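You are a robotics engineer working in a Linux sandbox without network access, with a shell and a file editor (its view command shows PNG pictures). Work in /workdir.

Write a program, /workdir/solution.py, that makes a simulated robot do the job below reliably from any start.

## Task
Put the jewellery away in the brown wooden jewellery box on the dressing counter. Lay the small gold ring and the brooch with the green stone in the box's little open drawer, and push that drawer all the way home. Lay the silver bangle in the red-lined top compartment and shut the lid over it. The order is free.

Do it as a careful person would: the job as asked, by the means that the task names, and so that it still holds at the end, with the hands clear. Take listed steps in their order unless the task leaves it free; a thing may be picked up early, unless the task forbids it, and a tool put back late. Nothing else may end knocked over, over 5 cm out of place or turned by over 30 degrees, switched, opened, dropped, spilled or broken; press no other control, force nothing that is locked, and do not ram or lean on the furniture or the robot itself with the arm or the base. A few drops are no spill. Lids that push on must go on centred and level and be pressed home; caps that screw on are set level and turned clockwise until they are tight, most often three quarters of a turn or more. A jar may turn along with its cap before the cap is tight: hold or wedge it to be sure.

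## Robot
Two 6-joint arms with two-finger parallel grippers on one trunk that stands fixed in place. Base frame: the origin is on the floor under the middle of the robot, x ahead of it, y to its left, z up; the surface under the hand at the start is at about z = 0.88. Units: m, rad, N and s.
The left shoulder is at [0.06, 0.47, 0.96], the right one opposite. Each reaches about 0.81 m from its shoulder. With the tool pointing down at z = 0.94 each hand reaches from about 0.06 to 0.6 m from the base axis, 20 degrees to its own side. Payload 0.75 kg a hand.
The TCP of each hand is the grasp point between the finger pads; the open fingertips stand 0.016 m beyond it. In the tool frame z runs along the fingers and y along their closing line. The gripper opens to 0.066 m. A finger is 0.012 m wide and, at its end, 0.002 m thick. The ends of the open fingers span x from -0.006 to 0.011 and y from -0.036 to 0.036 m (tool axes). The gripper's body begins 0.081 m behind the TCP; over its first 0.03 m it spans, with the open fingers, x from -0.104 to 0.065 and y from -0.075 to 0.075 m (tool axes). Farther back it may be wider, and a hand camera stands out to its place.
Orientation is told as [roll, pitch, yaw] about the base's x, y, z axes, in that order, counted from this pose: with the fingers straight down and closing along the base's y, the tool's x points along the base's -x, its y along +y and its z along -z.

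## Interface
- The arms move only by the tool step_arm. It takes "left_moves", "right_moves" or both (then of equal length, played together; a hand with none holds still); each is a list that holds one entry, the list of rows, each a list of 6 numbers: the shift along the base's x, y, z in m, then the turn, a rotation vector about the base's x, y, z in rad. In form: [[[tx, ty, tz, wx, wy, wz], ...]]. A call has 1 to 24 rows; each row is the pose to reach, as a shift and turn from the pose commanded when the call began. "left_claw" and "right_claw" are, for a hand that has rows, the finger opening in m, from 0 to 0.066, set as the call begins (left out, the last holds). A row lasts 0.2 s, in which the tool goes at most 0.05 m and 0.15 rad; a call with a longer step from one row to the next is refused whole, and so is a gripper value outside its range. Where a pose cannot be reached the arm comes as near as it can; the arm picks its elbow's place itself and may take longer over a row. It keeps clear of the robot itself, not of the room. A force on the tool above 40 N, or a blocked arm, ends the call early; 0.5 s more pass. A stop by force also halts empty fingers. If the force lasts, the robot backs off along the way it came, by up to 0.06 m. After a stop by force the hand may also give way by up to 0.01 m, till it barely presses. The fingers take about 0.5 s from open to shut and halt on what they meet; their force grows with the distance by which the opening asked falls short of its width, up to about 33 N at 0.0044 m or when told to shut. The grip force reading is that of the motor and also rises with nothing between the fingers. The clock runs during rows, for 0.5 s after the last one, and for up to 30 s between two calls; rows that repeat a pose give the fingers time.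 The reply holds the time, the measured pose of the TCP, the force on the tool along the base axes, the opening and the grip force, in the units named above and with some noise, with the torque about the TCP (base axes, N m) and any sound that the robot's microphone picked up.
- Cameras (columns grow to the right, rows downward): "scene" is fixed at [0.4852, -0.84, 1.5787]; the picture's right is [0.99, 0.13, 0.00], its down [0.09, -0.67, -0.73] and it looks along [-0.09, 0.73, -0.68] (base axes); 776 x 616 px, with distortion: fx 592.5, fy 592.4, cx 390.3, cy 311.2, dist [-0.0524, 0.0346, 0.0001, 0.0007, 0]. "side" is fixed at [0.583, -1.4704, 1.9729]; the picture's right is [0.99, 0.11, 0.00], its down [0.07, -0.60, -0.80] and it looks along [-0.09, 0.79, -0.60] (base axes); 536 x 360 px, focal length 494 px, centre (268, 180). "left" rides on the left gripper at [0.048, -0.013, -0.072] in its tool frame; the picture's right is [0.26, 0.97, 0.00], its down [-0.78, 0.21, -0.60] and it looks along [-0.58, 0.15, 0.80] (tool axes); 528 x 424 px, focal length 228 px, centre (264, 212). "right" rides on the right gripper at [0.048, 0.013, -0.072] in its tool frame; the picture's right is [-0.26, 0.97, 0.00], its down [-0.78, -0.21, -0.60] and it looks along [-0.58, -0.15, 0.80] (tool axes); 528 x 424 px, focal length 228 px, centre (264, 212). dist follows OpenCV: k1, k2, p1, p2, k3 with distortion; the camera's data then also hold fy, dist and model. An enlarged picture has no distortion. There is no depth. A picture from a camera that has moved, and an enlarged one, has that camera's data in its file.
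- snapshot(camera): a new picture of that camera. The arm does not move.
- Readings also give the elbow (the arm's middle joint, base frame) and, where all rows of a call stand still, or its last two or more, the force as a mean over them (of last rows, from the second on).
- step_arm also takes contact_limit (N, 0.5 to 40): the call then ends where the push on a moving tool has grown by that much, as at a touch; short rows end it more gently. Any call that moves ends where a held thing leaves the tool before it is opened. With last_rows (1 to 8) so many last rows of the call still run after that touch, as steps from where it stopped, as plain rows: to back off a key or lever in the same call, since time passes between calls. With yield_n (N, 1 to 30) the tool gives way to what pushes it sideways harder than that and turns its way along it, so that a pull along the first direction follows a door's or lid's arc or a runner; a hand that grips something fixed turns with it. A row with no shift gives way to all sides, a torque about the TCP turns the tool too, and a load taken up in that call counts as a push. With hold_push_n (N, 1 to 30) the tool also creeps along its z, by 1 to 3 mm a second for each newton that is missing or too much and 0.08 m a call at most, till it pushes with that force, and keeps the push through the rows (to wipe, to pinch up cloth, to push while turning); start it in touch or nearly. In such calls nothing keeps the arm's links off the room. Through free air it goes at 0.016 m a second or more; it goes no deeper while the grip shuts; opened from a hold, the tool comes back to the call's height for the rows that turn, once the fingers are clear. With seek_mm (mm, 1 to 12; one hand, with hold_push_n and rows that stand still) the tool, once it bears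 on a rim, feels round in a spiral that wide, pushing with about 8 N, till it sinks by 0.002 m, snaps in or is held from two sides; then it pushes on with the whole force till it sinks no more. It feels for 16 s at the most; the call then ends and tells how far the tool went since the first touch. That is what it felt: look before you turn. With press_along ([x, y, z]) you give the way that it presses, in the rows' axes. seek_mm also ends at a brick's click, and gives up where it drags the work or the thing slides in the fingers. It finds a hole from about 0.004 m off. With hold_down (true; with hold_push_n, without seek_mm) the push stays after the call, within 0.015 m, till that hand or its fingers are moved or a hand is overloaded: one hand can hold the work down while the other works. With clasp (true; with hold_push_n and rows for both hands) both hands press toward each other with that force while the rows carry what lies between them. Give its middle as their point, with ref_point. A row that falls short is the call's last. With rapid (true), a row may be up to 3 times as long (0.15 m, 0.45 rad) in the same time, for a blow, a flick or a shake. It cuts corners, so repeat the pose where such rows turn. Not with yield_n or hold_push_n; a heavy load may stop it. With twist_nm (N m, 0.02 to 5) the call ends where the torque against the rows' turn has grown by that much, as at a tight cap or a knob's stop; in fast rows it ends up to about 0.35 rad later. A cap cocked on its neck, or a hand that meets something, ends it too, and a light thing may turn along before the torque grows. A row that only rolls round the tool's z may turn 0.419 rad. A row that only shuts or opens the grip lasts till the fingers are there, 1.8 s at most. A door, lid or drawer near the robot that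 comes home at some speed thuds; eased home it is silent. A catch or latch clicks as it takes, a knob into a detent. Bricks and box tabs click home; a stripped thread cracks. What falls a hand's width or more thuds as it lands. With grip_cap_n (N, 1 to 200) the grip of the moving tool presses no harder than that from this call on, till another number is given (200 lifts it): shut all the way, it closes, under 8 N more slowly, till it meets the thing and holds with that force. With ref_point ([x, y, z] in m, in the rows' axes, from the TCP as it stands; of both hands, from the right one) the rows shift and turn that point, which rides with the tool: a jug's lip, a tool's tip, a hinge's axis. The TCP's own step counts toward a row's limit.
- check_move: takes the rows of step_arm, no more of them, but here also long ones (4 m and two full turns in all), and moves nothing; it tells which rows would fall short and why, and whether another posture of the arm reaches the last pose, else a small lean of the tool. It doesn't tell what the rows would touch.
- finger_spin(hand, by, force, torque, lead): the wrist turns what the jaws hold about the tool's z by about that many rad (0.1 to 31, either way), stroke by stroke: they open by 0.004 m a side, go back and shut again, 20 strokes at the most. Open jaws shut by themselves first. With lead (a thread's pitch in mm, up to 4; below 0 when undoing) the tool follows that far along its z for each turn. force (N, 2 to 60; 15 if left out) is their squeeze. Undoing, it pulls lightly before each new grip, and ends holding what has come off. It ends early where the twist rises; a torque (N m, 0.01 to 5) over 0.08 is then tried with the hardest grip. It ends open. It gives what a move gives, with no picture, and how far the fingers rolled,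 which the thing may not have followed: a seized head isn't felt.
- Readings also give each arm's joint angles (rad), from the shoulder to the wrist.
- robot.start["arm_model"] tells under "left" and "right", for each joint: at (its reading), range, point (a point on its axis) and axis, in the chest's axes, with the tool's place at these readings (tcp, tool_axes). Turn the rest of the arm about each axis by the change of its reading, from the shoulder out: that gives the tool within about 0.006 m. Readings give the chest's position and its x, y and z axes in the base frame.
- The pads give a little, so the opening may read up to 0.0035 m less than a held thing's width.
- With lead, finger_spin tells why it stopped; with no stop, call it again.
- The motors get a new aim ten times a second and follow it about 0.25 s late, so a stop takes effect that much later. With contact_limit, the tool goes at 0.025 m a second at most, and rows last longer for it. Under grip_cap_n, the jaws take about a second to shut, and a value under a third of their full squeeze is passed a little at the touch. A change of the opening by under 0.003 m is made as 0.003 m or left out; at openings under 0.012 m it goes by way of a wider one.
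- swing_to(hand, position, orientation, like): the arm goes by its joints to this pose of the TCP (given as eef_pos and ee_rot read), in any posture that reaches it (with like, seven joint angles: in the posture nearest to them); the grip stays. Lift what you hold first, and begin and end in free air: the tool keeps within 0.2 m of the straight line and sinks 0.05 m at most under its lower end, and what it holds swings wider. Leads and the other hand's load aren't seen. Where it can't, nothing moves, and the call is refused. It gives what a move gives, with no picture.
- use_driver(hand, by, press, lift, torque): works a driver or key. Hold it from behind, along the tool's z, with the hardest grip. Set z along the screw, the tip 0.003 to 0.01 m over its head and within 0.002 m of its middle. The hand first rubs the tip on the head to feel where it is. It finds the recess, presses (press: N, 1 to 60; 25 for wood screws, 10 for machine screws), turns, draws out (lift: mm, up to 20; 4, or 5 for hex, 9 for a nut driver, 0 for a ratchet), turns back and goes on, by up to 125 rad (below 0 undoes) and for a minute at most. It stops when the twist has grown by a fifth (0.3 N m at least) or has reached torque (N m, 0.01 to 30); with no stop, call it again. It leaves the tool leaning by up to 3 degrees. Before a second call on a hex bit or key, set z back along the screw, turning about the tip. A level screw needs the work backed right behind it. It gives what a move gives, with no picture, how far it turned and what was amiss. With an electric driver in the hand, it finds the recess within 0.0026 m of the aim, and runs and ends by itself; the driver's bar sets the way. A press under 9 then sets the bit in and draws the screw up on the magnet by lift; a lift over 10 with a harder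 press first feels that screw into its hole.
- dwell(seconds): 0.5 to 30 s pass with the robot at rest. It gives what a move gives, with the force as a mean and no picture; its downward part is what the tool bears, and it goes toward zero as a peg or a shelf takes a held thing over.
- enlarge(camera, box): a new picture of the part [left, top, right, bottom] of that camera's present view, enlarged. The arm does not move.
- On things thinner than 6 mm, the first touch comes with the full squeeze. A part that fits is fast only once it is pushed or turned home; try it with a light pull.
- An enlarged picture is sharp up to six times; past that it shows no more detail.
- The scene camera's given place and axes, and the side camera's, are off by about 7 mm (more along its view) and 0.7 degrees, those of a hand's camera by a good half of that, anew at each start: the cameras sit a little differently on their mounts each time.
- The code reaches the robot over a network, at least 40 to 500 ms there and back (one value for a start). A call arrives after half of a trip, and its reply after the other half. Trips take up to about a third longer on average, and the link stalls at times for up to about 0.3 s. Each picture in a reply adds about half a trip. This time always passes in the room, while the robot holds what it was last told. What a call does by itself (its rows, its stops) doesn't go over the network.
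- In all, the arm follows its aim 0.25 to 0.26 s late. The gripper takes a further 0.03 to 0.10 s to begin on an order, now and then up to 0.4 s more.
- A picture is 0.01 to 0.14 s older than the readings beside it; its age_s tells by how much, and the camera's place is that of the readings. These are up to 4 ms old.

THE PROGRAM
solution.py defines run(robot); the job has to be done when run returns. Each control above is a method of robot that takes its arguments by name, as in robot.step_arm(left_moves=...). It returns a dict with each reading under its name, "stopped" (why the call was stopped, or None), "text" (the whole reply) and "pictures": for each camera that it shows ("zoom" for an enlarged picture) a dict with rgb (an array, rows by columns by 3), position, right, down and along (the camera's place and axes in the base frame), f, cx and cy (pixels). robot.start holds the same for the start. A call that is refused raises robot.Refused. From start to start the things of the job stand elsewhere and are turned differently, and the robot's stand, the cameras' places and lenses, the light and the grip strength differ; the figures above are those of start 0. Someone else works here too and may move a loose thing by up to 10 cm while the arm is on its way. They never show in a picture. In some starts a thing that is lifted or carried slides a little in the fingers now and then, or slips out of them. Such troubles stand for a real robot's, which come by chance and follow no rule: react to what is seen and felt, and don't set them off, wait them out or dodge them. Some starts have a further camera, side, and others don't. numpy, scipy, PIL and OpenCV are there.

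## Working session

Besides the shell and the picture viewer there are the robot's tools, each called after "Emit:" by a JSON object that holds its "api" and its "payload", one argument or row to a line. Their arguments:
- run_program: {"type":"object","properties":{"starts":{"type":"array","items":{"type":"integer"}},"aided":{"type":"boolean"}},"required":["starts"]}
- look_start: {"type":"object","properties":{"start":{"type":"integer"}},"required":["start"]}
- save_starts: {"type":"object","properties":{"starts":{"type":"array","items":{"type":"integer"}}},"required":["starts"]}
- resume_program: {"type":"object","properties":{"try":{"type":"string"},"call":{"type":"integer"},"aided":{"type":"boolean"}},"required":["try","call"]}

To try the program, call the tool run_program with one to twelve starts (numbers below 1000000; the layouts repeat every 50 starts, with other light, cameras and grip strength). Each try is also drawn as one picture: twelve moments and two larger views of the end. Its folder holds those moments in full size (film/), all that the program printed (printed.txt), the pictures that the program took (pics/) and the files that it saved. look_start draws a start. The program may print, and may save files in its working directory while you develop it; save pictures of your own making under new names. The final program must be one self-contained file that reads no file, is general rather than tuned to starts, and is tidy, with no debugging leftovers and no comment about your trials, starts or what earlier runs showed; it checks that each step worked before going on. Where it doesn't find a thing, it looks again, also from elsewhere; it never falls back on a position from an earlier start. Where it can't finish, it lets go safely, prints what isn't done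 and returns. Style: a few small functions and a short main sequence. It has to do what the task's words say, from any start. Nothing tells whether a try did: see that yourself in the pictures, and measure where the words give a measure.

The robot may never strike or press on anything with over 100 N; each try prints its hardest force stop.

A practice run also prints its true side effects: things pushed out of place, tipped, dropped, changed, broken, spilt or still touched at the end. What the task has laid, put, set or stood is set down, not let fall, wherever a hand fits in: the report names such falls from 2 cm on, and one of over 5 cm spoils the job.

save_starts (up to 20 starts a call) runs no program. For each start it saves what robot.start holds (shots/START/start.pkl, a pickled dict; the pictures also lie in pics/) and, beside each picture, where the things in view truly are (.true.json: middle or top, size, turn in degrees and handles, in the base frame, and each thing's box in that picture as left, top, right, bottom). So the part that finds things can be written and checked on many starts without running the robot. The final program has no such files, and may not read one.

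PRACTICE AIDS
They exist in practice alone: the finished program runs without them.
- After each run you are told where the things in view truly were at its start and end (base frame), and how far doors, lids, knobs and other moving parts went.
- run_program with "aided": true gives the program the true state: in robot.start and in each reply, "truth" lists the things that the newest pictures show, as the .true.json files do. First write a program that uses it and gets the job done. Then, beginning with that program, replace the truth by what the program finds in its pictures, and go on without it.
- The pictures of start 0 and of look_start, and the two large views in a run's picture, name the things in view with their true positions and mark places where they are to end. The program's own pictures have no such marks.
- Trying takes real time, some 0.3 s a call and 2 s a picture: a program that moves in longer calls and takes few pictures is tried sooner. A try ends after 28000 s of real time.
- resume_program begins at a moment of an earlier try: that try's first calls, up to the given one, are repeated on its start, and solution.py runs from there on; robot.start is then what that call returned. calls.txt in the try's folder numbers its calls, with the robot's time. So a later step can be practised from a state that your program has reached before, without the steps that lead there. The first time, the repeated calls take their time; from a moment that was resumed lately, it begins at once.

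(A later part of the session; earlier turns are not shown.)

```bash
cd /workdir; cat src/40_pieces.py src/50_arm.py src/60_room.py
```

```text
# ---------------------------------------------------------------- the pieces

@dataclass(frozen=True)
class Kind:
    """A piece's sizes: outer radius, half height, width where it is gripped, grip point's way from the middle."""
    name: str
    radius: float
    half: float
    width: float
    offset: float


RING = Kind("ring", 0.0125, 0.003, 0.025, 0.0)
BROOCH = Kind("brooch", 0.0175, 0.003, 0.035, 0.0)
BANGLE = Kind("bangle", 0.0365, 0.0045, 0.009, 0.032)


def apart(a, b):
    """How much two colours differ."""
    return norm((a - b) * np.float32([0.5, 1, 1]))


def likeness(kind, layers, seen, step):
    """For each cell of a view from above, 0 to 1: how much it looks like the middle of that piece."""
    layers = cv2.GaussianBlur(layers, (0, 0), 0.0009 / step)
    layers[~seen] = np.nan
    margin = int(0.045 / step) + 1
    padded = np.pad(layers, ((margin, margin), (margin, margin), (0, 0)), constant_values=np.nan)

    def at(offset):
        i, j = np.round(offset[:2] / step).astype(int) + margin
        return padded[i:i + seen.shape[0], j:j + seen.shape[1]]

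    def ring(way):
        hole, band, beside = (at(r * way) for r in (0.002, 0.0095, 0.0165))
        hole, band, beside = (c[..., 2] - 0.5 * np.abs(c[..., 1] - 0.2) for c in (hole, band, beside))
        return ramp(band - beside, 0, 0.3), ramp(band - hole, -0.15, 0.2)

    def brooch(way):
        stone, disc, edge, beside = (at(r * way) for r in (0.002, 0.011, 0.0155, 0.0215))
        copper = np.maximum(disc[..., 1], edge[..., 1])
        green = ramp(copper - stone[..., 1], 0.05, 0.5) * ramp(stone[..., 1], 0.2, 0.05) * ramp(copper, 0.05, 0.25)
        return green * ramp(stone[..., 2], -0.15, -0.03), ramp((edge - beside)[..., 1:].sum(2), -0.03, 0.35)

    def bangle(way):
        inner, inside, outside = (at(r * way) for r in (0.016, 0.023, 0.040))
        ridge = np.fmax.reduce([np.minimum(apart(band, inside), apart(band, outside))
                                * ramp(np.abs(band[..., 1:]).sum(2), 0.6, 0.3)
                                for band in (at(r * way) for r in (0.0295, 0.032, 0.0345))])
        return ramp(ridge, 0.02, 0.2), ramp(apart(inner, inside) + 0.5 * apart(inside, outside), 0.45, 0.1)

    marks = np.array([{RING: ring, BROOCH: brooch, BANGLE: bangle}[kind](way) for way in circle(20)])
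    return (np.nansum(marks, 0) / np.maximum(np.isfinite(marks).sum(0), 14)).prod(0)


def spot_piece(view, kind, middle, reach, step=0.001):
    """The likeliest places of a piece within reach (x, y) of a point, at its height: [(score, place), ...]."""
    half = np.asarray(reach) + kind.radius + np.array([0.006, 0.006])
    low = middle - np.r_[half, 0]
    score = cv2.GaussianBlur(likeness(kind, *view.from_above(low, 2 * half, step), step), (0, 0), 0.0008 / step)
    found = []
    for cell in np.argwhere((score == ndimage.maximum_filter(score, int(0.03 / step))) & (score > 0.05)):
        near = tuple(slice(max(c - int(0.005 / step), 0), c + int(0.005 / step) + 1) for c in cell)
        exact = ndimage.center_of_mass(np.maximum(score[near] - 0.75 * score[tuple(cell)], 0))
        found.append((float(score[tuple(cell)]), low + step * np.r_[exact[0] + near[0].start, exact[1] + near[1].start, 0]))
    return sorted(found, key=lambda pair: -pair[0])


def snags(view, kind, place, ways):
    """For each level direction from a piece, the cost of what lies where a finger would come down."""
    step, half = 0.001, np.array([0.06, 0.06, 0.0])
    layers, seen = view.from_above(place - half + kind.half * UP, 2 * half[:2], step)
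    busy = np.where(seen, ramp(edginess(cv2.GaussianBlur(layers, (0, 0), 1)), 0.015, 0.06), 0.3)
    out, aside = grid(kind.radius + np.arange(0.004, 0.0131, 0.001), np.arange(-0.007, 0.0071, 0.001)).T
    spots = half + ways[:, None] * out[:, None] + np.cross(UP, ways)[:, None] * aside[:, None]
    return 8 * ndimage.map_coordinates(busy, np.moveaxis(spots[..., :2] / step, -1, 0), order=1).mean(1)


@dataclass
class Load:
    """A piece in the hand: its middle and its axes in the tool's axes."""
    kind: Kind
    middle: np.ndarray
    axes: np.ndarray

    def rim(self):
        return self.middle + self.kind.radius * circle(8) @ self.axes.T


# ---------------------------------------------------------------- the arms

UPPER_ARM, FOREARM = 0.30585, 0.3
TIP = np.array([0.0028, 0.0, 0.0155])
HAND = TIP + [0, 0, 0.1998]
DOWN = np.diag([-1.0, 1.0, -1.0])
FLANGE = about(1, np.pi / 2)
LOWEST = np.array([-2.0, -0.7, 0.4, -1.9, 0.35, -2.85])
HIGHEST = np.array([2.0, 1.35, 2.2, 1.9, 2.05, 2.85])
SAG = np.array([0, -0.014, -0.008, 0, -0.002, 0])
SLACK = np.array([0.002, 0.013, 0.008, 0.003, 0.004, 0.003])
OPEN = 0.066
# Sections of a finger: way back from its tip, least and greatest x, inner and outer face from the pad.
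FINGER = np.array([[0.0, -0.005, 0.005, 0.0, 0.0016],
                   [0.02, -0.012, 0.012, 0.002, 0.010],
                   [0.035, -0.018, 0.017, 0.003, 0.017],
                   [0.05, -0.024, 0.022, 0.0045, 0.022],
                   [0.068, -0.031, 0.027, 0.006, 0.026],
                   [0.085, -0.031, 0.027, 0.0, 0.026]])


def forward(q):
    """Elbow, wrist and tip as seen from the shoulder, and the tool's axes, for joint angles."""
    upper = about(2, q[..., 0]) @ about(1, q[..., 1])
    fore = upper @ about(1, q[..., 2] - np.pi / 2)
    R = fore @ about(0, q[..., 3]) @ about(1, q[..., 4]) @ about(0, q[..., 5]) @ FLANGE
    elbow = UPPER_ARM * upper[..., 2]
    wrist = elbow + FOREARM * fore[..., 0]
    return elbow, wrist, wrist + R @ HAND, R


def inverse(p, R):
    """Joint angles for a pose as seen from the shoulder. The elbow is straight where it is out of reach."""
    x, y, z = np.moveaxis(p - R @ HAND, -1, 0)
    bend = np.arccos(np.clip((x * x + y * y + z * z - UPPER_ARM ** 2 - FOREARM ** 2) / (2 * UPPER_ARM * FOREARM), -1, 1))
    rise = np.arctan2(z, np.hypot(x, y)) + np.arctan2(FOREARM * np.sin(bend), UPPER_ARM + FOREARM * np.cos(bend))
    waist = np.arctan2(y, x)
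    M = about(1, rise - bend) @ about(2, -waist) @ R @ FLANGE.T
    return np.stack([waist, np.pi / 2 - rise, bend, np.arctan2(M[..., 1, 0], -M[..., 2, 0]),
                     np.arccos(np.clip(M[..., 0, 0], -1, 1)), np.arctan2(M[..., 0, 1], M[..., 0, 2])], -1)


def finger_points(opening, pitch):
    """Points on the corners of both fingers, from the tip, in the tool's axes: (2, n, 3)."""
    back = np.linspace(0, FINGER[-1, 0], int(FINGER[-1, 0] / pitch) + 1)
    least, most, inner, outer = (np.interp(back, FINGER[:, 0], column) for column in FINGER.T[1:])
    one = np.concatenate([np.c_[x, y + opening / 2, -back] for x in (least, most) for y in (inner, outer)])
    return np.array([one, one * [1, -1, 1]])


def hand_balls(opening, pitch):
    """Balls that make up a hand: their middles, from the tip, in the tool's axes, and their radii."""
    fingers = finger_points(opening, pitch).reshape(-1, 3)
    groups = [(fingers, 0.0),
              (grid([-0.012, 0.008], np.linspace(-0.064, 0.064, 9), [-0.102]), 0.016),
              (grid([-0.022, 0.018], [-0.03, 0, 0.03], [-0.102]), 0.017),
              (grid([0.051], [-0.012, 0.012], [-0.098]), 0.017),
              (grid([-0.075, -0.098], [-0.011, 0.011], [-0.115, -0.138]), 0.019),
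              (grid([0.0], [0.0], [-0.14, -0.175, -0.215]), 0.042)]
    return np.concatenate([g for g, _ in groups]), np.concatenate([np.full(len(g), r) for g, r in groups])


class Arm:
    """One arm. Its joint angles q and its base are the true ones, as far as the pictures have told them."""

    def __init__(self, robot, name):
        self.robot, self.name = robot, name
        self.side = 1 if name == "left" else -1
        self.shoulder = np.array([0.06, 0.47 * self.side, 0.96])
        self.error = np.zeros(9)
        self.spread = np.diag(np.r_[0.025, 0.02, 0.02, 0.06, 0.06, 0.06, 0.012, 0.012, 0.004] ** 2)
        self.lag, self.way = SAG, np.zeros(6)
        self.read(robot.start)
        self.aim, self.load, self.knows_box = self.reading, None, False
        self.lens_given = np.array([0.0483, -0.0125 * self.side, -0.0729]) - TIP
        self.lens_axes = about(2, -0.2593 * self.side) @ about(1, -0.6397) @ about(2, np.pi / 2)
        self.lens, self.lens_spread = self.lens_given, np.eye(3) * 0.004 ** 2
        self.white = whiteness(robot.start["pictures"][name]["rgb"])
        self.find_lens(make_view(robot.start["pictures"][name], self.white))

    @property
    def q(self):
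        return self.reading + self.error[:6]

    @property
    def base(self):
        return self.shoulder + self.error[6:]

    def pose(self, q=None):
        _, _, p, R = forward(self.q if q is None else q)
        return self.base + p, R

    def joints(self, p, R):
        return inverse(p - self.base, R)

    def balls(self, q, opening, pitch=0.017):
        """Balls that make up the hand and the forearm, the larger the farther from the tip: middles and radii."""
        elbow, wrist, p, R = forward(q)
        hand, radii = hand_balls(opening, pitch)
        radii = np.r_[radii + np.minimum(0.006 - 0.08 * hand[:, 2], 0.02), np.full(8, 0.06)]
        forearm = wrist[..., None, :] + np.linspace(0.12, 1, 8)[:, None] * (elbow - wrist)[..., None, :]
        hand = p[..., None, :] + hand @ np.swapaxes(R, -1, -2)
        return self.base + np.concatenate([hand, forearm], -2), radii

    def read(self, reply):
        R = Rotation.from_euler("xyz", reply[self.name + "_ee_rot"]).as_matrix() @ DOWN
        self.reading = inverse(reply[self.name + "_eef_pos"] + R @ TIP - self.shoulder, R)
        self.opening = reply[self.name + "_gripper_width"]

    def reset_aim(self):
        """Command the present pose outright, so that the rows to come count from a known one."""
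        _, _, p, R = forward(self.reading)
        self.aim = self.reading
        self.read(self.robot.swing_to(hand=self.name, position=(self.shoulder + p - R @ TIP).tolist(),
                                      orientation=Rotation.from_matrix(R @ DOWN).as_euler("xyz").tolist()))

    def send(self, aims, **options):
        """Command joint angles, one set to a row."""
        for first in range(0, len(aims), 24):
            _, _, p, R = forward(np.r_[[self.aim], aims[first:first + 24]])
            p = p - R @ TIP
            rows = np.c_[p[1:] - p[0], Rotation.from_matrix(R[1:] @ R[0].T).as_rotvec()]
            reply = self.robot.step_arm(**{self.name + "_moves": [rows.tolist()]}, **options)
            self.aim = aims[first:first + 24][-1]
            self.read(reply)
            if reply["stopped"]:
                self.aim, self.way = self.reading, np.zeros(6)
                raise Trouble(f"the {self.name} arm was stopped: {reply['stopped']}")

    def move(self, path, speed=1.0, learn=True):
        """Follow joint angles. The aim leads each joint by its friction and by the lag seen so far."""
        here, aims = self.q, [self.aim]
        for q in path:
            self.way = np.where(np.abs(q - here) > 0.003, np.sign(q - here), self.way)
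            lead = self.lag + SLACK * self.way - self.error[:6]
            aims.extend(np.linspace(here, q, 8) + lead)
            here = q
        _, _, p, R = forward(np.array(aims))
        turns = Rotation.from_matrix(R[1:] @ np.swapaxes(R[:-1], 1, 2)).magnitude()
        clock = np.r_[0, np.cumsum(np.maximum(norm(np.diff(p, axis=0)) / 0.045, turns / 0.14))] / speed
        ticks = np.linspace(0, clock[-1], int(clock[-1]) + 2)[1:]
        self.send(np.array([np.interp(ticks, clock, joint) for joint in np.transpose(aims)]).T)
        if learn:
            self.lag = np.clip(self.lag + 0.6 * (here - self.q), SAG - 0.025, SAG + 0.025)

    def go(self, p, R, within=0.003, tries=4, speed=0.4):
        """Go a short way to a pose and correct until the tip is within so much of it."""
        for _ in range(tries):
            self.move([self.joints(p, R)], speed)
            if norm(self.pose()[0] - p) < within:
                break

    def grip(self, opening):
        self.send(np.array([self.aim] * 2), **{self.name + "_claw": opening})

    def place_view(self, view, error):
        """A view of the hand camera put where it is for a given error of the readings."""
        _, _, p, R = forward(self.reading + error[:6])
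        return replace(view, p=self.shoulder + error[6:] + p + R @ self.lens, R=R @ self.lens_axes)

    def look(self):
        """A view from the hand camera with the fingers blanked out."""
        view = make_view(self.robot.snapshot(camera=self.name)["pictures"][self.name], self.white)
        R = view.R @ self.lens_axes.T
        self.reading = inverse(view.p - R @ self.lens_given - self.shoulder, R)
        if self.opening > OPEN - 0.002 and np.trace(self.lens_spread) > 0.0007 ** 2:
            self.find_lens(view)
        on_hand = replace(view, p=self.lens, R=self.lens_axes)
        for finger in finger_points(self.opening, 0.017):
            hull = cv2.convexHull(on_hand.project(finger).astype(np.int32))
            cv2.fillConvexPoly(view.clear, hull, 0)
            cv2.polylines(view.clear, [hull], True, 0, int(view.f / 30))
        return self.place_view(view, self.error)

    def find_lens(self, view):
        """Learn where the camera sits on the hand from the edges of the dark, empty fingers."""
        corners = np.array([[-0.0135, 0.0023, -0.0255], [-0.0049, 0, 0], [0.0049, 0, 0], [0.0049, 0.0015, 0],
                            [0.0093, 0.0102, -0.0205]]) + [0, self.opening / 2, 0]
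        lines = np.array([np.linspace(corners[a], corners[b], 16)[2:-2] for a, b in ((0, 1), (1, 2), (3, 4))])
        lines = np.concatenate([lines, lines[:, ::-1] * [1, -1, 1]])
        light = np.exp(view.layers[..., 0])

        def aim(lens, points):
            return replace(view, p=lens, R=self.lens_axes).project(points)

        def find_edges(lens, reach):
            pixels = aim(lens, lines)
            normals = np.gradient(pixels, axis=1)[..., ::-1].reshape(-1, 2) * [1, -1]
            normals /= norm(normals)[:, None]
            pixels, offsets = pixels.reshape(-1, 2), np.arange(-reach - 2, reach + 2.1, 0.5)
            values = view.sample(light, pixels[:, None] + offsets[:, None] * normals[:, None])
            dark = ndimage.minimum_filter1d(values, 11, axis=1) < 65
            shift, height = strongest_steps(ndimage.gaussian_filter1d(values, 1.5, order=1, axis=1) * dark, offsets, reach)
            good = height > 6
            return lines.reshape(-1, 3)[good], (pixels + shift[:, None] * normals)[good], normals[good], len(good)

        lens, spread, share = refine(self.lens, self.lens_spread, aim, find_edges, (24, 14, 8, 4, 3))
        if share > 0.6:
            self.error[6:] -= self.knows_box * self.pose()[1] @ (lens - self.lens)
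            self.lens, self.lens_spread = lens, spread

    def see_box(self, box):
        """Learn the error of the readings from a look at the box. Returns the box, drawer and lid as seen."""
        view = self.look()
        spread = np.diag(np.r_[np.full(6, 0.004), np.full(3, 0.0015), 0.003, 0.02] ** 2)
        spread[:9, :9] += self.spread

        def unpack(state):
            return replace(box, drawer=state[9], lid=state[10]), self.place_view(view, state[:9])

        state, spread, share = fit_outline(unpack, np.r_[self.error, box.drawer, box.lid], spread,
                                           NARROWING if self.knows_box else (80,) + NARROWING)
        if share < 0.4:
            raise Trouble(f"the {self.name} hand does not see the box where it was")
        self.error, self.spread, self.knows_box = state[:9], spread[:9, :9], True
        return unpack(state)[0]

# ---------------------------------------------------------------- the room

MAP_LOW, MAP_SIZE, MAP_STEP = np.array([0.1, -0.8, COUNTER]), (0.7, 1.6, 0.4), 0.007


def edginess(layers):
    """How sharply the colour changes at each cell."""
    steps = np.stack(np.gradient(layers * np.float32([0.5, 1, 1]), axis=(0, 1)), -1)
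    return np.sqrt((steps ** 2).sum((2, 3)))


def free_strip(view, box, cells):
    """The bare strip along the counter's front: its front edge, and its back edge for each column of cells."""
    layers = cv2.GaussianBlur(view.layers, (0, 0), 0.8)
    rough = (edginess(layers) > 0.055) | (norm(layers[..., 1:]) > 0.12) | (layers[..., 0] < 4.3)
    pixels = view.project(cells)
    boxed = (box.cast(view.p, (cells - view.p).reshape(-1, 3))[1] > 0).reshape(cells.shape[:2])
    seen = (view.sample(view.clear, pixels) > 0.99) & ~ndimage.binary_dilation(boxed, iterations=3)
    rough = seen & (view.sample(cv2.GaussianBlur(rough.astype(np.float32), (0, 0), 1.5), pixels) > 0.3)
    xs = cells[:, 0, 0]
    light = (np.exp(view.sample(layers[..., 0], pixels)) * seen).sum(1) / np.maximum(seen.sum(1), 1)
    front = xs[np.argmax(ndimage.gaussian_filter1d(light, 2, order=1) * (xs < box.x) * (xs > box.x - 0.22))]
    labels, _ = ndimage.label(ndimage.binary_closing(rough & (xs > front + 0.04)[:, None], iterations=2))
    reach = np.array(ndimage.maximum(cells[..., 0], labels, np.arange(labels.max() + 1)))
    things = (labels > 0) & (reach[labels] > front + 0.24)
    back = np.where(things.any(0), xs[things.argmax(0)], np.inf)
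    usual = np.median(back[np.isfinite(back)])
    return front, np.minimum(back, np.where(seen[np.searchsorted(xs, usual) + 3], usual + 0.04, usual))


class Room:
    """What the hands must keep clear of: the box, the counter, and the things behind its bare front strip.

    Those are taken to rise toward the wall, but to be flat round a piece that lies in view.
    """

    def __init__(self, view, box, pieces):
        self.box = box
        cells = MAP_LOW + grid(*[np.arange(0, s, MAP_STEP) for s in MAP_SIZE[:2]], [0.0])
        self.cells = cells.reshape(len(np.arange(0, MAP_SIZE[0], MAP_STEP)), -1, 3)
        self.front, self.back = free_strip(view, box, self.cells)
        depth = ndimage.distance_transform_edt(self.cells[..., 0] >= self.back) * MAP_STEP
        height = np.interp(depth, [0, MAP_STEP, 0.09, 0.12, 0.16, 0.25], [0, 0.05, 0.06, 0.115, 0.125, 0.3])
        for kind, place in pieces.items():
            height[norm(self.cells[..., :2] - place[:2]) < kind.radius + 0.035] = 0
        solid = height[..., None] > np.arange(0, MAP_SIZE[2], MAP_STEP)
        self.field = np.float32(ndimage.distance_transform_edt(~solid) - ndimage.distance_transform_edt(solid)) * MAP_STEP

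    def clutter(self, points):
        """Signed distance of points from the things at the back."""
        return ndimage.map_coordinates(self.field, np.moveaxis((points - MAP_LOW) / MAP_STEP, -1, 0), order=1, mode="nearest")

    def distance(self, points):
        return np.minimum(np.minimum(self.box.distance(points), self.clutter(points)), points[..., 2] - COUNTER + 0.008)

    def having(self, box):
        """The same room with the box in another state."""
        other = copy(self)
        other.box = box
        return other
```

```bash
cd /workdir; cat src/70_plan.py src/80_steps.py src/90_main.py
```

```text
# ---------------------------------------------------------------- choosing poses and paths

YAWS, TILTS = np.radians(np.arange(0, 360, 15)), np.radians(np.arange(-45, 46, 7.5))
# The tool's axes by [yaw, roll, pitch]. Without roll the fingers close along a level line.
TURNS = about(2, YAWS)[:, None, None] @ about(0, TILTS)[:, None] @ about(1, TILTS) @ DOWN
LEVEL = TURNS[:, len(TILTS) // 2, None]
# The cost of laying a piece down askew, by the tool's [roll, pitch] and the pitch at which it was taken.
ASKEW = (np.arccos(np.cos(TILTS)[:, None, None] * np.cos(TILTS[:, None] - TILTS)) / 0.24) ** 3
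SPARE = 0.012
HOVER = 0.035


def cheapest(costs, what):
    """The index of the least cost, if that is bearable."""
    if not costs.min() < 40:
        raise Trouble(f"no hand can {what}")
    return np.unravel_index(costs.argmin(), costs.shape)


def strain(q):
    """The cost of a posture. It grows near the joints' ends, most of all as the elbow straightens."""
    slack = np.minimum(q - LOWEST, HIGHEST - q)
    cost = 2 * (np.maximum(1 - slack / [0.1, 0.1, 0.4, 0.8, 0.2, 0.15], 0) ** 2).sum(-1)
    return np.where(slack.min(-1) >= 0, cost, np.inf)


def rate(arm, room, p, R, opening, margin=0.0, rise=HOVER):
    """The cost of poses, by the arm's strain there and a little above, and by lack of room."""
    q = arm.joints(p, R)
    cost = (strain(q) + strain(arm.joints(p + rise * UP, R))) / 2
    possible = np.isfinite(cost)
    points, radii = arm.balls(q[possible], opening, 0.01)
    cost[possible] += (np.maximum(radii + margin - room.distance(points), 0).max(-1) / 0.0025) ** 2
    return cost


def resting_tip(kind, place, R, middle, askew=0.0):
    """Where the tip is when a piece, held with its middle at that point of the tool, is down on a place."""
    way = (R @ middle[..., None])[..., 0]
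    fingers = 0.005 * np.abs(R[..., 2, 0]) + kind.width / 2 * np.abs(R[..., 2, 1])
    way[..., 2] = -np.maximum(kind.half + kind.radius * np.sin(askew) - way[..., 2], fingers)
    return place - way


def grip_points(kind):
    """The ways to hold a piece: its middle in the tool's axes. A bangle may hang out to either side."""
    return np.array([[0, side * kind.offset, -0.0045] for side in ((1, -1) if kind.offset else (1,))])


def rate_holds(arm, room, kind, places, turns):
    """The costs of holding a piece on places, by [place, grip point, yaw, roll, pitch]."""
    p = resting_tip(kind, places[:, None, None, None, None], turns, grip_points(kind)[:, None, None, None])
    return rate(arm, room, p, np.broadcast_to(turns, p.shape + (3,)), kind.width + SPARE)


def rate_taking(arm, room, kind, places):
    """The costs of taking a piece from places, by [place, grip point, yaw, pitch]."""
    return rate_holds(arm, room, kind, places, LEVEL)[:, :, :, 0] + (TILTS / 0.5) ** 2


def rate_laying(arm, room, kind, places):
    """The least costs of laying a piece on any of the places, by [grip point, pitch at which it is taken]."""
    return (rate_holds(arm, room, kind, places, TURNS).min((0, 2))[..., None] + ASKEW).min((1, 2))


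def homes(box, kind, laid):
    """The places in the box where a piece may go, given those laid before."""
    if kind is BANGLE:
        return box.world(grid([0], [-0.02, 0, 0.02], [TOP_FLOOR]))
    places = grid([0.074, 0.079], np.array([-0.04, -0.03, -0.02, 0.02, 0.03, 0.04]), [DRAWER_FLOOR])
    for other in laid.values():
        places = places[norm(places - other) > 0.045]
    return box.world(places)


def staging_places(room, arms, loose):
    """Bare spots of the counter that are near to the given arms."""
    places = grid(np.arange(room.front + 0.07, 0.6, 0.025), np.arange(-0.35, 0.36, 0.025), [COUNTER])
    space = np.min([room.clutter(places) + 0.015, room.box.distance(places + 0.02 * UP)]
                   + [norm(places - place) - 0.03 for place in loose], 0)
    reach = np.max([norm(places - arm.base) for arm in arms], 0)
    cost = np.where(space > 0.06, np.maximum(reach, 0.45) - 0.5 * np.minimum(space, 0.1), 9)
    return places[np.argsort(cost)[:24:2]]


def viewpoint(arm, room, target, distances, favourite):
    """Joint angles that show a target above the fingers, if possible from the favourite direction."""
    R = TURNS[::2].reshape(-1, 3, 3)
    sight = R @ arm.lens_axes @ about(0, 0.33) @ UP
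    distances = np.array(distances)[:, None]
    p = target - distances[..., None] * sight - R @ arm.lens
    R = np.broadcast_to(R, p.shape + (3,))
    q = arm.joints(p, R)
    cost = rate(arm, room, p, R, OPEN, 0.03, 0) + 8 * norm(sight + favourite) ** 2 + 15 * (distances - distances[0])
    return q[cheapest(cost + 0.4 * norm(q - arm.q), "look there")]


def find_path(arm, room, goal):
    """Joint angles that lead clear of everything to the goal. A load is kept low and over the counter."""
    knots = np.linspace(arm.q, goal, 5)
    blend = np.array([np.interp(np.linspace(0, 4, 41), range(5), e) for e in np.eye(5)]).T[1:]

    def lack_and_cost(paths):
        q = blend @ paths
        points, radii = arm.balls(q, arm.opening, 0.028)
        lack = (radii - room.distance(points)).max(-1)
        tip, R = arm.pose(q)
        cost = norm(np.diff(paths, axis=1) * [1, 1, 1, 0.7, 0.5, 0.3]).sum(1)
        if arm.load:
            rim = tip[..., None, :] + arm.load.rim() @ np.swapaxes(R, -1, -2)
            lack = np.maximum(lack, (0.01 - room.distance(rim)).max(-1))
            cost += (12 * tip[..., 2] + 60 * np.maximum(room.front + 0.05 - tip[..., 0], 0)).mean(1)
        return lack.max(1), cost + (np.maximum(lack / 0.01 + 2, 0) ** 3).sum(1) / 8

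    if not arm.load and lack_and_cost(knots[None])[0][0] < -0.02:
        return knots[1:]
    chance, best = np.random.default_rng(0), knots
    for size in 0.72 ** np.arange(9):
        noise = chance.normal(size=(70, 1, 6)) + 0.7 * chance.normal(size=(70, 5, 6))
        noise[0], noise[:, [0, -1]] = 0, 0
        paths = np.clip(best + size * noise * [0.1, 0.2, 0.2, 0.12, 0.2, 0.25], np.minimum(LOWEST, knots), np.maximum(HIGHEST, knots))
        lack, cost = lack_and_cost(paths)
        best, lack = paths[cost.argmin()], lack[cost.argmin()]
    if lack > 0.008:
        raise Trouble(f"no clear way for the {arm.name} arm")
    return best[1:]

# ---------------------------------------------------------------- the steps

def travel(arm, room, q):
    arm.move(find_path(arm, room, q), 0.7 if arm.load else 1.0)


def feel(arm, p, R, way, beyond):
    """Advance along a way, in small steps from short of p, till the tip stalls. Returns where it then rests."""
    arm.go(p - 0.009 * way, R)
    for depth in np.arange(-0.006, beyond, 0.003):
        before = (arm.pose()[0] - p) @ way
        arm.move([arm.joints(p + depth * way, R)], learn=False)
        reached = (arm.pose()[0] - p) @ way
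        if depth - reached > 0.0035 and reached - before < 0.0015:
            return p + reached * way
    raise Trouble("the fingers met nothing")


def sight(view, kind, place, reach):
    """Where a piece rests, near a place and at its height, or None."""
    found = spot_piece(view, kind, place + kind.half * UP, (reach, reach))
    return found[0][1] - kind.half * UP if found and found[0][0] > 0.25 else None


def check_hold(arm):
    kind = arm.load.kind
    if not kind.width - 0.006 < arm.opening < kind.width + 0.004:
        raise Trouble(f"the {kind.name} is not in the hand")


def take(arm, room, kind, place, middle, R):
    """Pick a piece up from about a place. The hand feels for the surface and centres itself by sight."""
    def tip():
        return resting_tip(kind, place, R, middle)

    travel(arm, room, arm.joints(tip() + HOVER * UP, R))
    place = sight(arm.look(), kind, place, 0.025)
    if place is None:
        raise Trouble(f"the {kind.name} is not where it was")
    arm.go(tip() + 0.02 * UP, R)
    arm.grip(kind.width + SPARE)
    place += feel(arm, tip(), R, -UP, 0.018) - tip()
    arm.go(tip() + 0.001 * UP, R, tries=1)
    for _ in range(3):
        seen = sight(arm.look(), kind, place, 0.008)
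        place = place if seen is None else seen
        if norm((tip() - arm.pose()[0])[:2]) < 0.002:
            break
        arm.go(tip() + 0.003 * UP, R, 0.0015)
        arm.go(tip(), R, 0.0015, 2)
    p, R_now = arm.pose()
    arm.grip(0.0)
    arm.load = Load(kind, np.r_[0, middle[1], 0] + (place + kind.half * UP - p) @ R_now * [1, 0, 1], R_now.T)
    arm.go(tip() + HOVER * UP, R, tries=1)
    check_hold(arm)


def choose_laying(arm, room, places):
    """The best of the places for the piece in the hand, the tool's axes there, and how far askew it comes down."""
    load = arm.load
    askew = np.arccos(np.clip(TURNS[..., 2, :] @ load.axes[:, 2], -1, 1))
    R, askew = TURNS[askew < 0.6], askew[askew < 0.6]
    p = resting_tip(load.kind, places[:, None], R, load.middle)
    cost = rate(arm, room, p, np.broadcast_to(R, p.shape + (3,)), load.kind.width + SPARE) + (askew / 0.24) ** 3
    place, best = cheapest(cost + 0.1 * norm(arm.joints(p, R) - arm.q), f"lay the {load.kind.name} down")
    return places[place], R[best], askew[best]


def let_go(arm, R):
    width, arm.load = arm.load.kind.width, None
    arm.grip(width + SPARE)
    arm.go(arm.pose()[0] + (HOVER + 0.015) * UP, R, tries=1)
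    arm.grip(OPEN)


def set_on_counter(arm, room, place):
    place, R, askew = choose_laying(arm, room, place[None])
    p = resting_tip(arm.load.kind, place, R, arm.load.middle, askew)
    travel(arm, room, arm.joints(p + HOVER * UP, R))
    check_hold(arm)
    arm.go(feel(arm, p, R, -UP, 0.018) + 0.001 * UP, R, tries=1)
    let_go(arm, R)


def lay_in_box(arm, room, places):
    """Lower the piece in the hand to one of the places, finding the box anew on the way. Returns that place."""
    kind = arm.load.kind
    place, R, askew = choose_laying(arm, room, places)

    def tip():
        return resting_tip(kind, place, R, arm.load.middle, askew)

    travel(arm, room, arm.joints(tip() + (HOVER + 0.025) * UP, R))
    for height in (HOVER + 0.005, 0.015):
        check_hold(arm)
        arm.see_box(room.box)
        arm.go(tip() + height * UP, R, 0.002)
    arm.go(tip() + 0.002 * UP, R, 0.002, 2)
    check_hold(arm)
    let_go(arm, R)
    return place


def beside_drawer(box, across, R):
    """Where the tip of the shut fingers is as they touch the drawer's face, so far across from its middle."""
    fingers = finger_points(0, 0.004).reshape(-1, 3) @ np.swapaxes(box.axes.T @ R, -1, -2)
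    out = -np.where(fingers[..., 2] < 0.013, fingers[..., 0], 0).min(-1)
    return box.world(np.stack(np.broadcast_arrays(FRONT + box.drawer + out, across, 0.02), -1))


def choose_drawer_push(arms, room):
    """The arm, the place across the drawer's face, and the tool's axes at the start and at the end of the push."""
    across, R = np.array([-0.055, -0.025, 0.025, 0.055])[:, None], TURNS.reshape(-1, 3, 3)
    shut, out = room.having(replace(room.box, drawer=0)), room.box.axes[:, 0]
    R_all = np.broadcast_to(R, (len(across),) + R.shape)
    starts, ends = (np.array([rate(arm, state, beside_drawer(state.box, across, R) + gap * out, R_all, 0) for arm in arms])
                    for state, gap in ((room, 0.01), (shut, 0.007)))
    side, place, last = cheapest(ends + 0.5 * np.minimum(starts, 10) + 15 * np.abs(across), "shut the drawer")
    swing = Rotation.from_matrix(R @ R[last].T).magnitude()
    first, = cheapest(starts[side, place] + (swing / 0.4) ** 2, "reach the drawer")
    return arms[side], across[place, 0], R[first], R[last]


def push_drawer(arm, room, across, first, last):
    box, out = room.box, room.box.axes[:, 0]
    start = beside_drawer(box, across, first) + 0.008 * out
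    arm.grip(0.0)
    travel(arm, room, arm.joints(start + (HOVER + 0.01) * UP, first))
    arm.see_box(box)
    arm.go(start + 0.02 * UP, first)
    arm.go(start, first)
    swing = Rotation.from_matrix(last @ first.T).as_rotvec()
    path = []
    for share in np.linspace(0, 0.9, 7):
        R = turn(share * swing) @ first
        path.append(arm.joints(beside_drawer(replace(box, drawer=(1 - share) * box.drawer), across, R), R))
    arm.move(path, 0.15, learn=False)
    room.box = replace(box, drawer=0)
    home = beside_drawer(room.box, across, last)
    try:
        feel(arm, home, last, -out, 0.012)
    finally:
        arm.move([arm.joints(home + 0.012 * out + z * UP, last) for z in (0, HOVER)], 0.5)


def on_lid(box, angle, across, R):
    """Where the tip of the shut fingers is as they touch the back of the lid, standing at that angle."""
    lid = box.axes @ about(1, -angle)
    fingers = finger_points(0, 0.004).reshape(-1, 3) @ np.swapaxes(lid.T @ R, -1, -2)
    out = -np.where(fingers[..., 0] < 0.0235, fingers[..., 2], 0).min(-1)
    return box.world(HINGE) + np.stack(np.broadcast_arrays(0.08, across, 0.0085 + out), -1) @ lid.T


def choose_lid_push(arms, room):
    """The arm, the place across the lid and the tool's axes for the whole swing."""
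    across, R = np.array([-0.04, 0, 0.04])[:, None], TURNS[::2].reshape(-1, 3, 3)
    costs = 0
    for angle in np.linspace(room.box.lid, 0, 3):
        state = room.having(replace(room.box, lid=angle))
        p = on_lid(state.box, angle, across, R) + 0.012 * state.box.axes @ about(1, -angle) @ UP
        costs = costs + np.array([rate(arm, state, p, np.broadcast_to(R, p.shape + (3,)), 0) for arm in arms])
    side, place, best = cheapest(costs + 15 * np.abs(across) + 3 * (1 + R[:, 2, 2]), "shut the lid")
    return arms[side], across[place, 0], R[best]


def push_lid(arm, room, across, R):
    box = room.box
    start = on_lid(box, box.lid + 0.15, across, R)
    arm.grip(0.0)
    travel(arm, room, arm.joints(start + (HOVER + 0.01) * UP, R))
    arm.go(start, R)
    arm.move([arm.joints(on_lid(box, angle, across, R), R) for angle in np.linspace(box.lid, 0.12, 12)], 0.25, learn=False)
    room.box = replace(box, lid=0)
    home = on_lid(box, 0, across, R)
    try:
        feel(arm, home, R, -UP, 0.015)
    finally:
        arm.go(home + HOVER * UP, R, tries=1)

# ---------------------------------------------------------------- the job

PIECES = (RING, BROOCH, BANGLE)
RELAY_COST = 4


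class Job:
    """What is known: the room, where the loose pieces lie, and where in the box the others were laid."""

    def __init__(self, robot):
        self.robot, self.arms = robot, [Arm(robot, "right"), Arm(robot, "left")]
        self.room, self.loose, self.laid = None, {}, {}

    def park(self, arm):
        q = np.array([0.9 * arm.side, -0.35, 1.6, 0, 1.75, 0])
        if norm(arm.q - q) > 0.3:
            arm.move(find_path(arm, self.room, q) if self.room else [q])

    def survey(self):
        for arm in self.arms:
            self.park(arm)
        view = make_view(self.robot.snapshot(camera="scene")["pictures"]["scene"])
        box, share = fit_box(view, search_box(view, self.room.box if self.room else Box(0, 0, 0)))
        if share < 0.45:
            raise Trouble("the box is not to be seen")
        for kind in PIECES:
            if kind not in self.laid:
                found = spot_piece(view, kind, np.array([0.47, -0.1, COUNTER + 0.007]), (0.27, 0.55), 0.0015)
                self.loose[kind] = found[0][1] * [1, 1, 0] + (COUNTER + 0.002) * UP
        self.room = Room(view, box, self.loose)

    def inspect_box(self, arm):
        box = self.room.box
        travel(arm, self.room, viewpoint(arm, self.room, box.world([0.02, 0, 0.05]), (0.27, 0.33, 0.4), box.axes @ [0.4, 0, 0.9]))
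        return arm.see_box(box)

    def use(self, arm):
        """Get the other arm out of the way, and let this one learn where it is."""
        self.park(self.arms[arm is self.arms[0]])
        if not arm.knows_box:
            self.inspect_box(arm)

    def choose_grip(self, arm, kind, view):
        """How to take a piece, and where on the counter it has to be handed on, if at all."""
        room, place, places = self.room, self.loose[kind], homes(self.room.box, kind, self.laid)
        rough = snags(view, kind, place, LEVEL[:, 0, 0, :, 1])
        rough = np.array([np.roll(rough, len(YAWS) // 2), rough])
        taking = rate_taking(arm, room, kind, place[None])[0] + (rough if kind.offset else rough.max(0))[..., None]
        onward, spot = rate_laying(arm, room, kind, places), None
        if (taking.min(1) + onward).min() > taking.min() + RELAY_COST:
            spots = staging_places(room, self.arms, [p for k, p in self.loose.items() if k is not kind])
            there = [rate_taking(a, room, kind, spots).min(2) for a in self.arms]
            rest = np.array([(t + rate_laying(a, room, kind, places)).min((1, 2)) for a, t in zip(self.arms, there)])
            relay = there[self.arms.index(arm)] + rest.min(0)[:, None, None] + RELAY_COST
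            if (taking.min(1) + relay).min() < (taking.min(1) + onward).min():
                best = cheapest(taking.min(1) + relay, f"hand the {kind.name} on")[0]
                onward, spot = relay[best], (spots[best], self.arms[rest[:, best].argmin()])
        side, yaw, pitch = cheapest(taking + onward[:, None], f"take the {kind.name}")
        return grip_points(kind)[side], LEVEL[yaw, 0, pitch], spot

    def stow(self, kind):
        arm = min(self.arms, key=lambda arm: norm(arm.base - self.loose[kind]))
        for _ in range(3):
            self.use(arm)
            toward = (arm.base - self.loose[kind]) * [0.5, 0.5, 0] + UP
            travel(arm, self.room, viewpoint(arm, self.room, self.loose[kind], (0.2, 0.26), toward / norm(toward)))
            view = arm.look()
            place = sight(view, kind, self.loose[kind], 0.05)
            if place is None:
                raise Trouble(f"the {kind.name} is not where it was")
            self.loose[kind] = place
            middle, R, spot = self.choose_grip(arm, kind, view)
            take(arm, self.room, kind, place, middle, R)
            if spot is None:
                self.laid[kind] = self.room.box.local(lay_in_box(arm, self.room, homes(self.room.box, kind, self.laid)))
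                del self.loose[kind]
                self.inspect_box(arm)
                return
            set_on_counter(arm, self.room, spot[0])
            self.loose[kind], arm = spot

    def shut(self, choose, push):
        arm, *how = choose(self.arms, self.room)
        self.use(arm)
        push(arm, self.room, *how)
        print(self.inspect_box(arm))


def run(robot):
    job = Job(robot)
    for arm in job.arms:
        arm.reset_aim()
    job.survey()
    for kind in PIECES:
        job.stow(kind)
    job.shut(choose_drawer_push, push_drawer)
    job.shut(choose_lid_push, push_lid)
    for arm in job.arms:
        job.park(arm)
```

```bash
cd /workdir; ls runs; ls runs/007*; grep -v ' mv ' runs/007_start7/trace.txt | cut -c1-230 | tail -70
```

```text
003_start0
004_start0
004_start11
004_start8
005_start0
006_start28
006_start7
007_start0
007_start14
007_start7
runs/007_start0:
__pycache__
calls.pkl
calls.txt
film
film.png
pics
printed.txt
sol_used.py
solution.py
trace.txt

runs/007_start14:
__pycache__
calls.pkl
calls.txt
film
film.png
pics
printed.txt
sol_used.py
solution.py
trace.txt

runs/007_start7:
__pycache__
calls.pkl
calls.txt
film
film.png
pics
printed.txt
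sol_used.py
solution.py
trace.txt
116 216.1     grip 0.0 -> 0.0335 33.0
117 217.5 took [ 0.   0.  -2.6] 0.0335 [268.  -2. 909.] tilt 1 
117 217.5   cost lay the brooch down 0.3
117 217.5 LAY left [386.  198.6 891. ] local [79. 20. 11.] yaw 15 roll 0 pitch 7 askew 8
119 224.5   fit share 0.86
119 224.5   see_box left dtip [-2.9  1.1 -1.7] err [-0.5  0.1 -0.4  1.5  0.4  2.4] [5.3 1.8 0.6] drawer 62.8 lid 85.4
123 228.6   fit share 0.90
123 228.6   see_box left dtip [ 0.2 -0.2 -0.1] err [-0.5  0.1 -0.3  1.5  0.4  2.3] [5.1 1.9 0.6] drawer 60.0 lid 85.4
126 232.8     grip 0.047 -> 0.0465 0.1
128 235.9     grip 0.066 -> 0.0655 0.0
128 235.9   cost look there 0.5
130 239.0   fit share 0.86
130 239.0   see_box left dtip [1.2 0.5 2.7] err [-0.6  0.  -0.6  1.5  0.4  2.2] [5.7 3.2 2. ] drawer 60.6 lid 84.7
131 243.3   cost look there 0.7
133 246.6   spot bangle [(0.78, [514.0, -310.0, 886.0]), (0.37, [526.0, -249.0, 886.0]), (0.33, [523.0, -367.0, 886.0])] [ 510. -311.  888.] tilt 0 
133 246.6   cost hand the bangle on 5.1
133 246.6   cost take the bangle 5.1
133 246.6 TAKE right bangle [ 0.  32.  -4.5] yaw -135 roll 0 pitch 7
135 254.1   spot bangle [(0.65, [511.0, -315.0, 886.0]), (0.31, [531.0, -292.0, 886.0]), (0.24, [502.0, -255.0, 886.0])] [ 510. -311.  888.] tilt 0 
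137 257.4     grip 0.020999999999999998 -> 0.0208 0.1
142 262.7   feel off [0. 0. 3.]
144 263.7   spot bangle [(0.36, [511.0, -312.0, 890.0]), (0.14, [560.0, -322.0, 890.0]), (0.11, [550.0, -267.0, 890.0])] [ 510. -311.  888.] tilt 0 
149 268.3   spot bangle [(0.34, [510.0, -312.0, 890.0]), (0.13, [558.0, -277.0, 890.0]), (0.12, [560.0, -316.0, 890.0])] [ 509. -311.  888.] tilt 0 
150 270.2     grip 0.0 -> 0.0073 33.4
151 271.6 took [-0.8 32.  -3.6] 0.0073 [ 504. -313.  917.] tilt 1 
151 271.6   cost lay the bangle down 0.1
151 271.6 LAY right [275.   0. 880.] local [ -82.4 -140.4    0. ] yaw -75 roll 0 pitch 8 askew 0
158 283.6   feel off [0. 0. 2.]
160 286.0     grip 0.020999999999999998 -> 0.021 0.1
162 289.0     grip 0.066 -> 0.066 0.0
163 293.6   cost look there 1.3
166 301.6   spot bangle [(0.78, [274.0, 4.0, 884.0]), (0.39, [217.0, -16.0, 884.0]), (0.35, [320.0, 41.0, 884.0])] [267.  -1. 884.] tilt 0 
166 301.6   cost take the bangle 0.6
166 301.6 TAKE left bangle [ 0.  32.  -4.5] yaw -120 roll 0 pitch 15
168 306.6   spot bangle [(0.66, [277.0, 2.0, 884.0]), (0.33, [326.0, 30.0, 884.0]), (0.26, [296.0, 58.0, 884.0])] [267.  -1. 884.] tilt 0 
170 309.8     grip 0.020999999999999998 -> 0.0208 0.0
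174 313.9   feel off [0.  0.  4.3]
176 315.1   spot bangle [(0.23, [270.0, 4.0, 889.0]), (0.14, [284.0, 36.0, 889.0]), (0.14, [325.0, 28.0, 889.0])] [267.  -1. 884.] tilt 0 
177 317.0     grip 0.0 -> 0.007 33.0
178 318.5 took [-1.2 32.  -3.4] 0.007 [270.   0. 908.] tilt 1 
178 318.5   cost lay the bangle down 0.9
178 318.5 LAY left [315.5 157.7 919. ] local [ 0.  0. 39.] yaw 15 roll 0 pitch 22 askew 8
181 328.9   fit share 0.70
181 328.9   see_box left dtip [-1.8 -0.  -0.9] err [-0.8  0.1 -0.6  1.5  0.2  2. ] [5.1 4.6 1.6] drawer 62.4 lid 85.0
184 331.8   fit share 0.66
184 331.8   see_box left dtip [ 0.1 -0.1 -0.6] err [-0.8  0.1 -0.6  1.5  0.2  2. ] [5.1 4.5 1.6] drawer 62.4 lid 85.4
189 338.3     grip 0.020999999999999998 -> 0.021 0.1
191 341.3     grip 0.066 -> 0.0658 0.0
191 341.3   cost look there 0.4
193 344.8   fit share 0.85
193 344.8   see_box left dtip [0.7 0.2 1.8] err [-0.9  0.2 -0.8  1.6  0.2  1.9] [5.6 5.5 2.4] drawer 60.8 lid 84.8
193 344.8   cost shut the drawer 0.4
193 344.8   cost reach the drawer 0.0
193 344.8 DRAWER left 0.025 yaw -165 roll 15 pitch -22 yaw -165 roll 15 pitch -22
194 348.6     grip 0.0 -> 0.0 25.9
197 356.1   fit share 0.97
197 356.1   see_box left dtip [ 2.1  0.  -3.2] err [-1.1  0.3 -0.9  1.5  0.1  1.8] [7.5 6.4 1. ] drawer 60.4 lid 85.4
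209 371.8   feel off [-7.8 -2.2  0. ]
210 373.4 drawer [306. 154. 895.] tilt None 0.0
210 373.4   cost look there 0.4
212 376.5   fit share 0.68
212 376.5   see_box left dtip [3.8 2.2 2.3] err [-0.8  0.3 -0.9  2.  -0.1  1.9] [9.1 5.6 1.7] drawer 0.0 lid 85.4
212 376.5   cost shut the lid -0.0
212 376.5 LID left 0.0 yaw -150 roll 0 pitch 0
213 379.4     grip 0.0 -> 0.0 26.2
221 392.3   feel off [0.  0.  5.3]
222 393.7 lid [304. 154. 953.] tilt None -0.0
222 393.7   cost look there 0.4
224 395.6   fit share 0.46
224 395.6   see_box left dtip [-0.   0.6  0.3] err [-0.9  0.3 -0.9  2.  -0.1  1.9] [9.  5.7 1.7] drawer 0.0 lid 0.0
```

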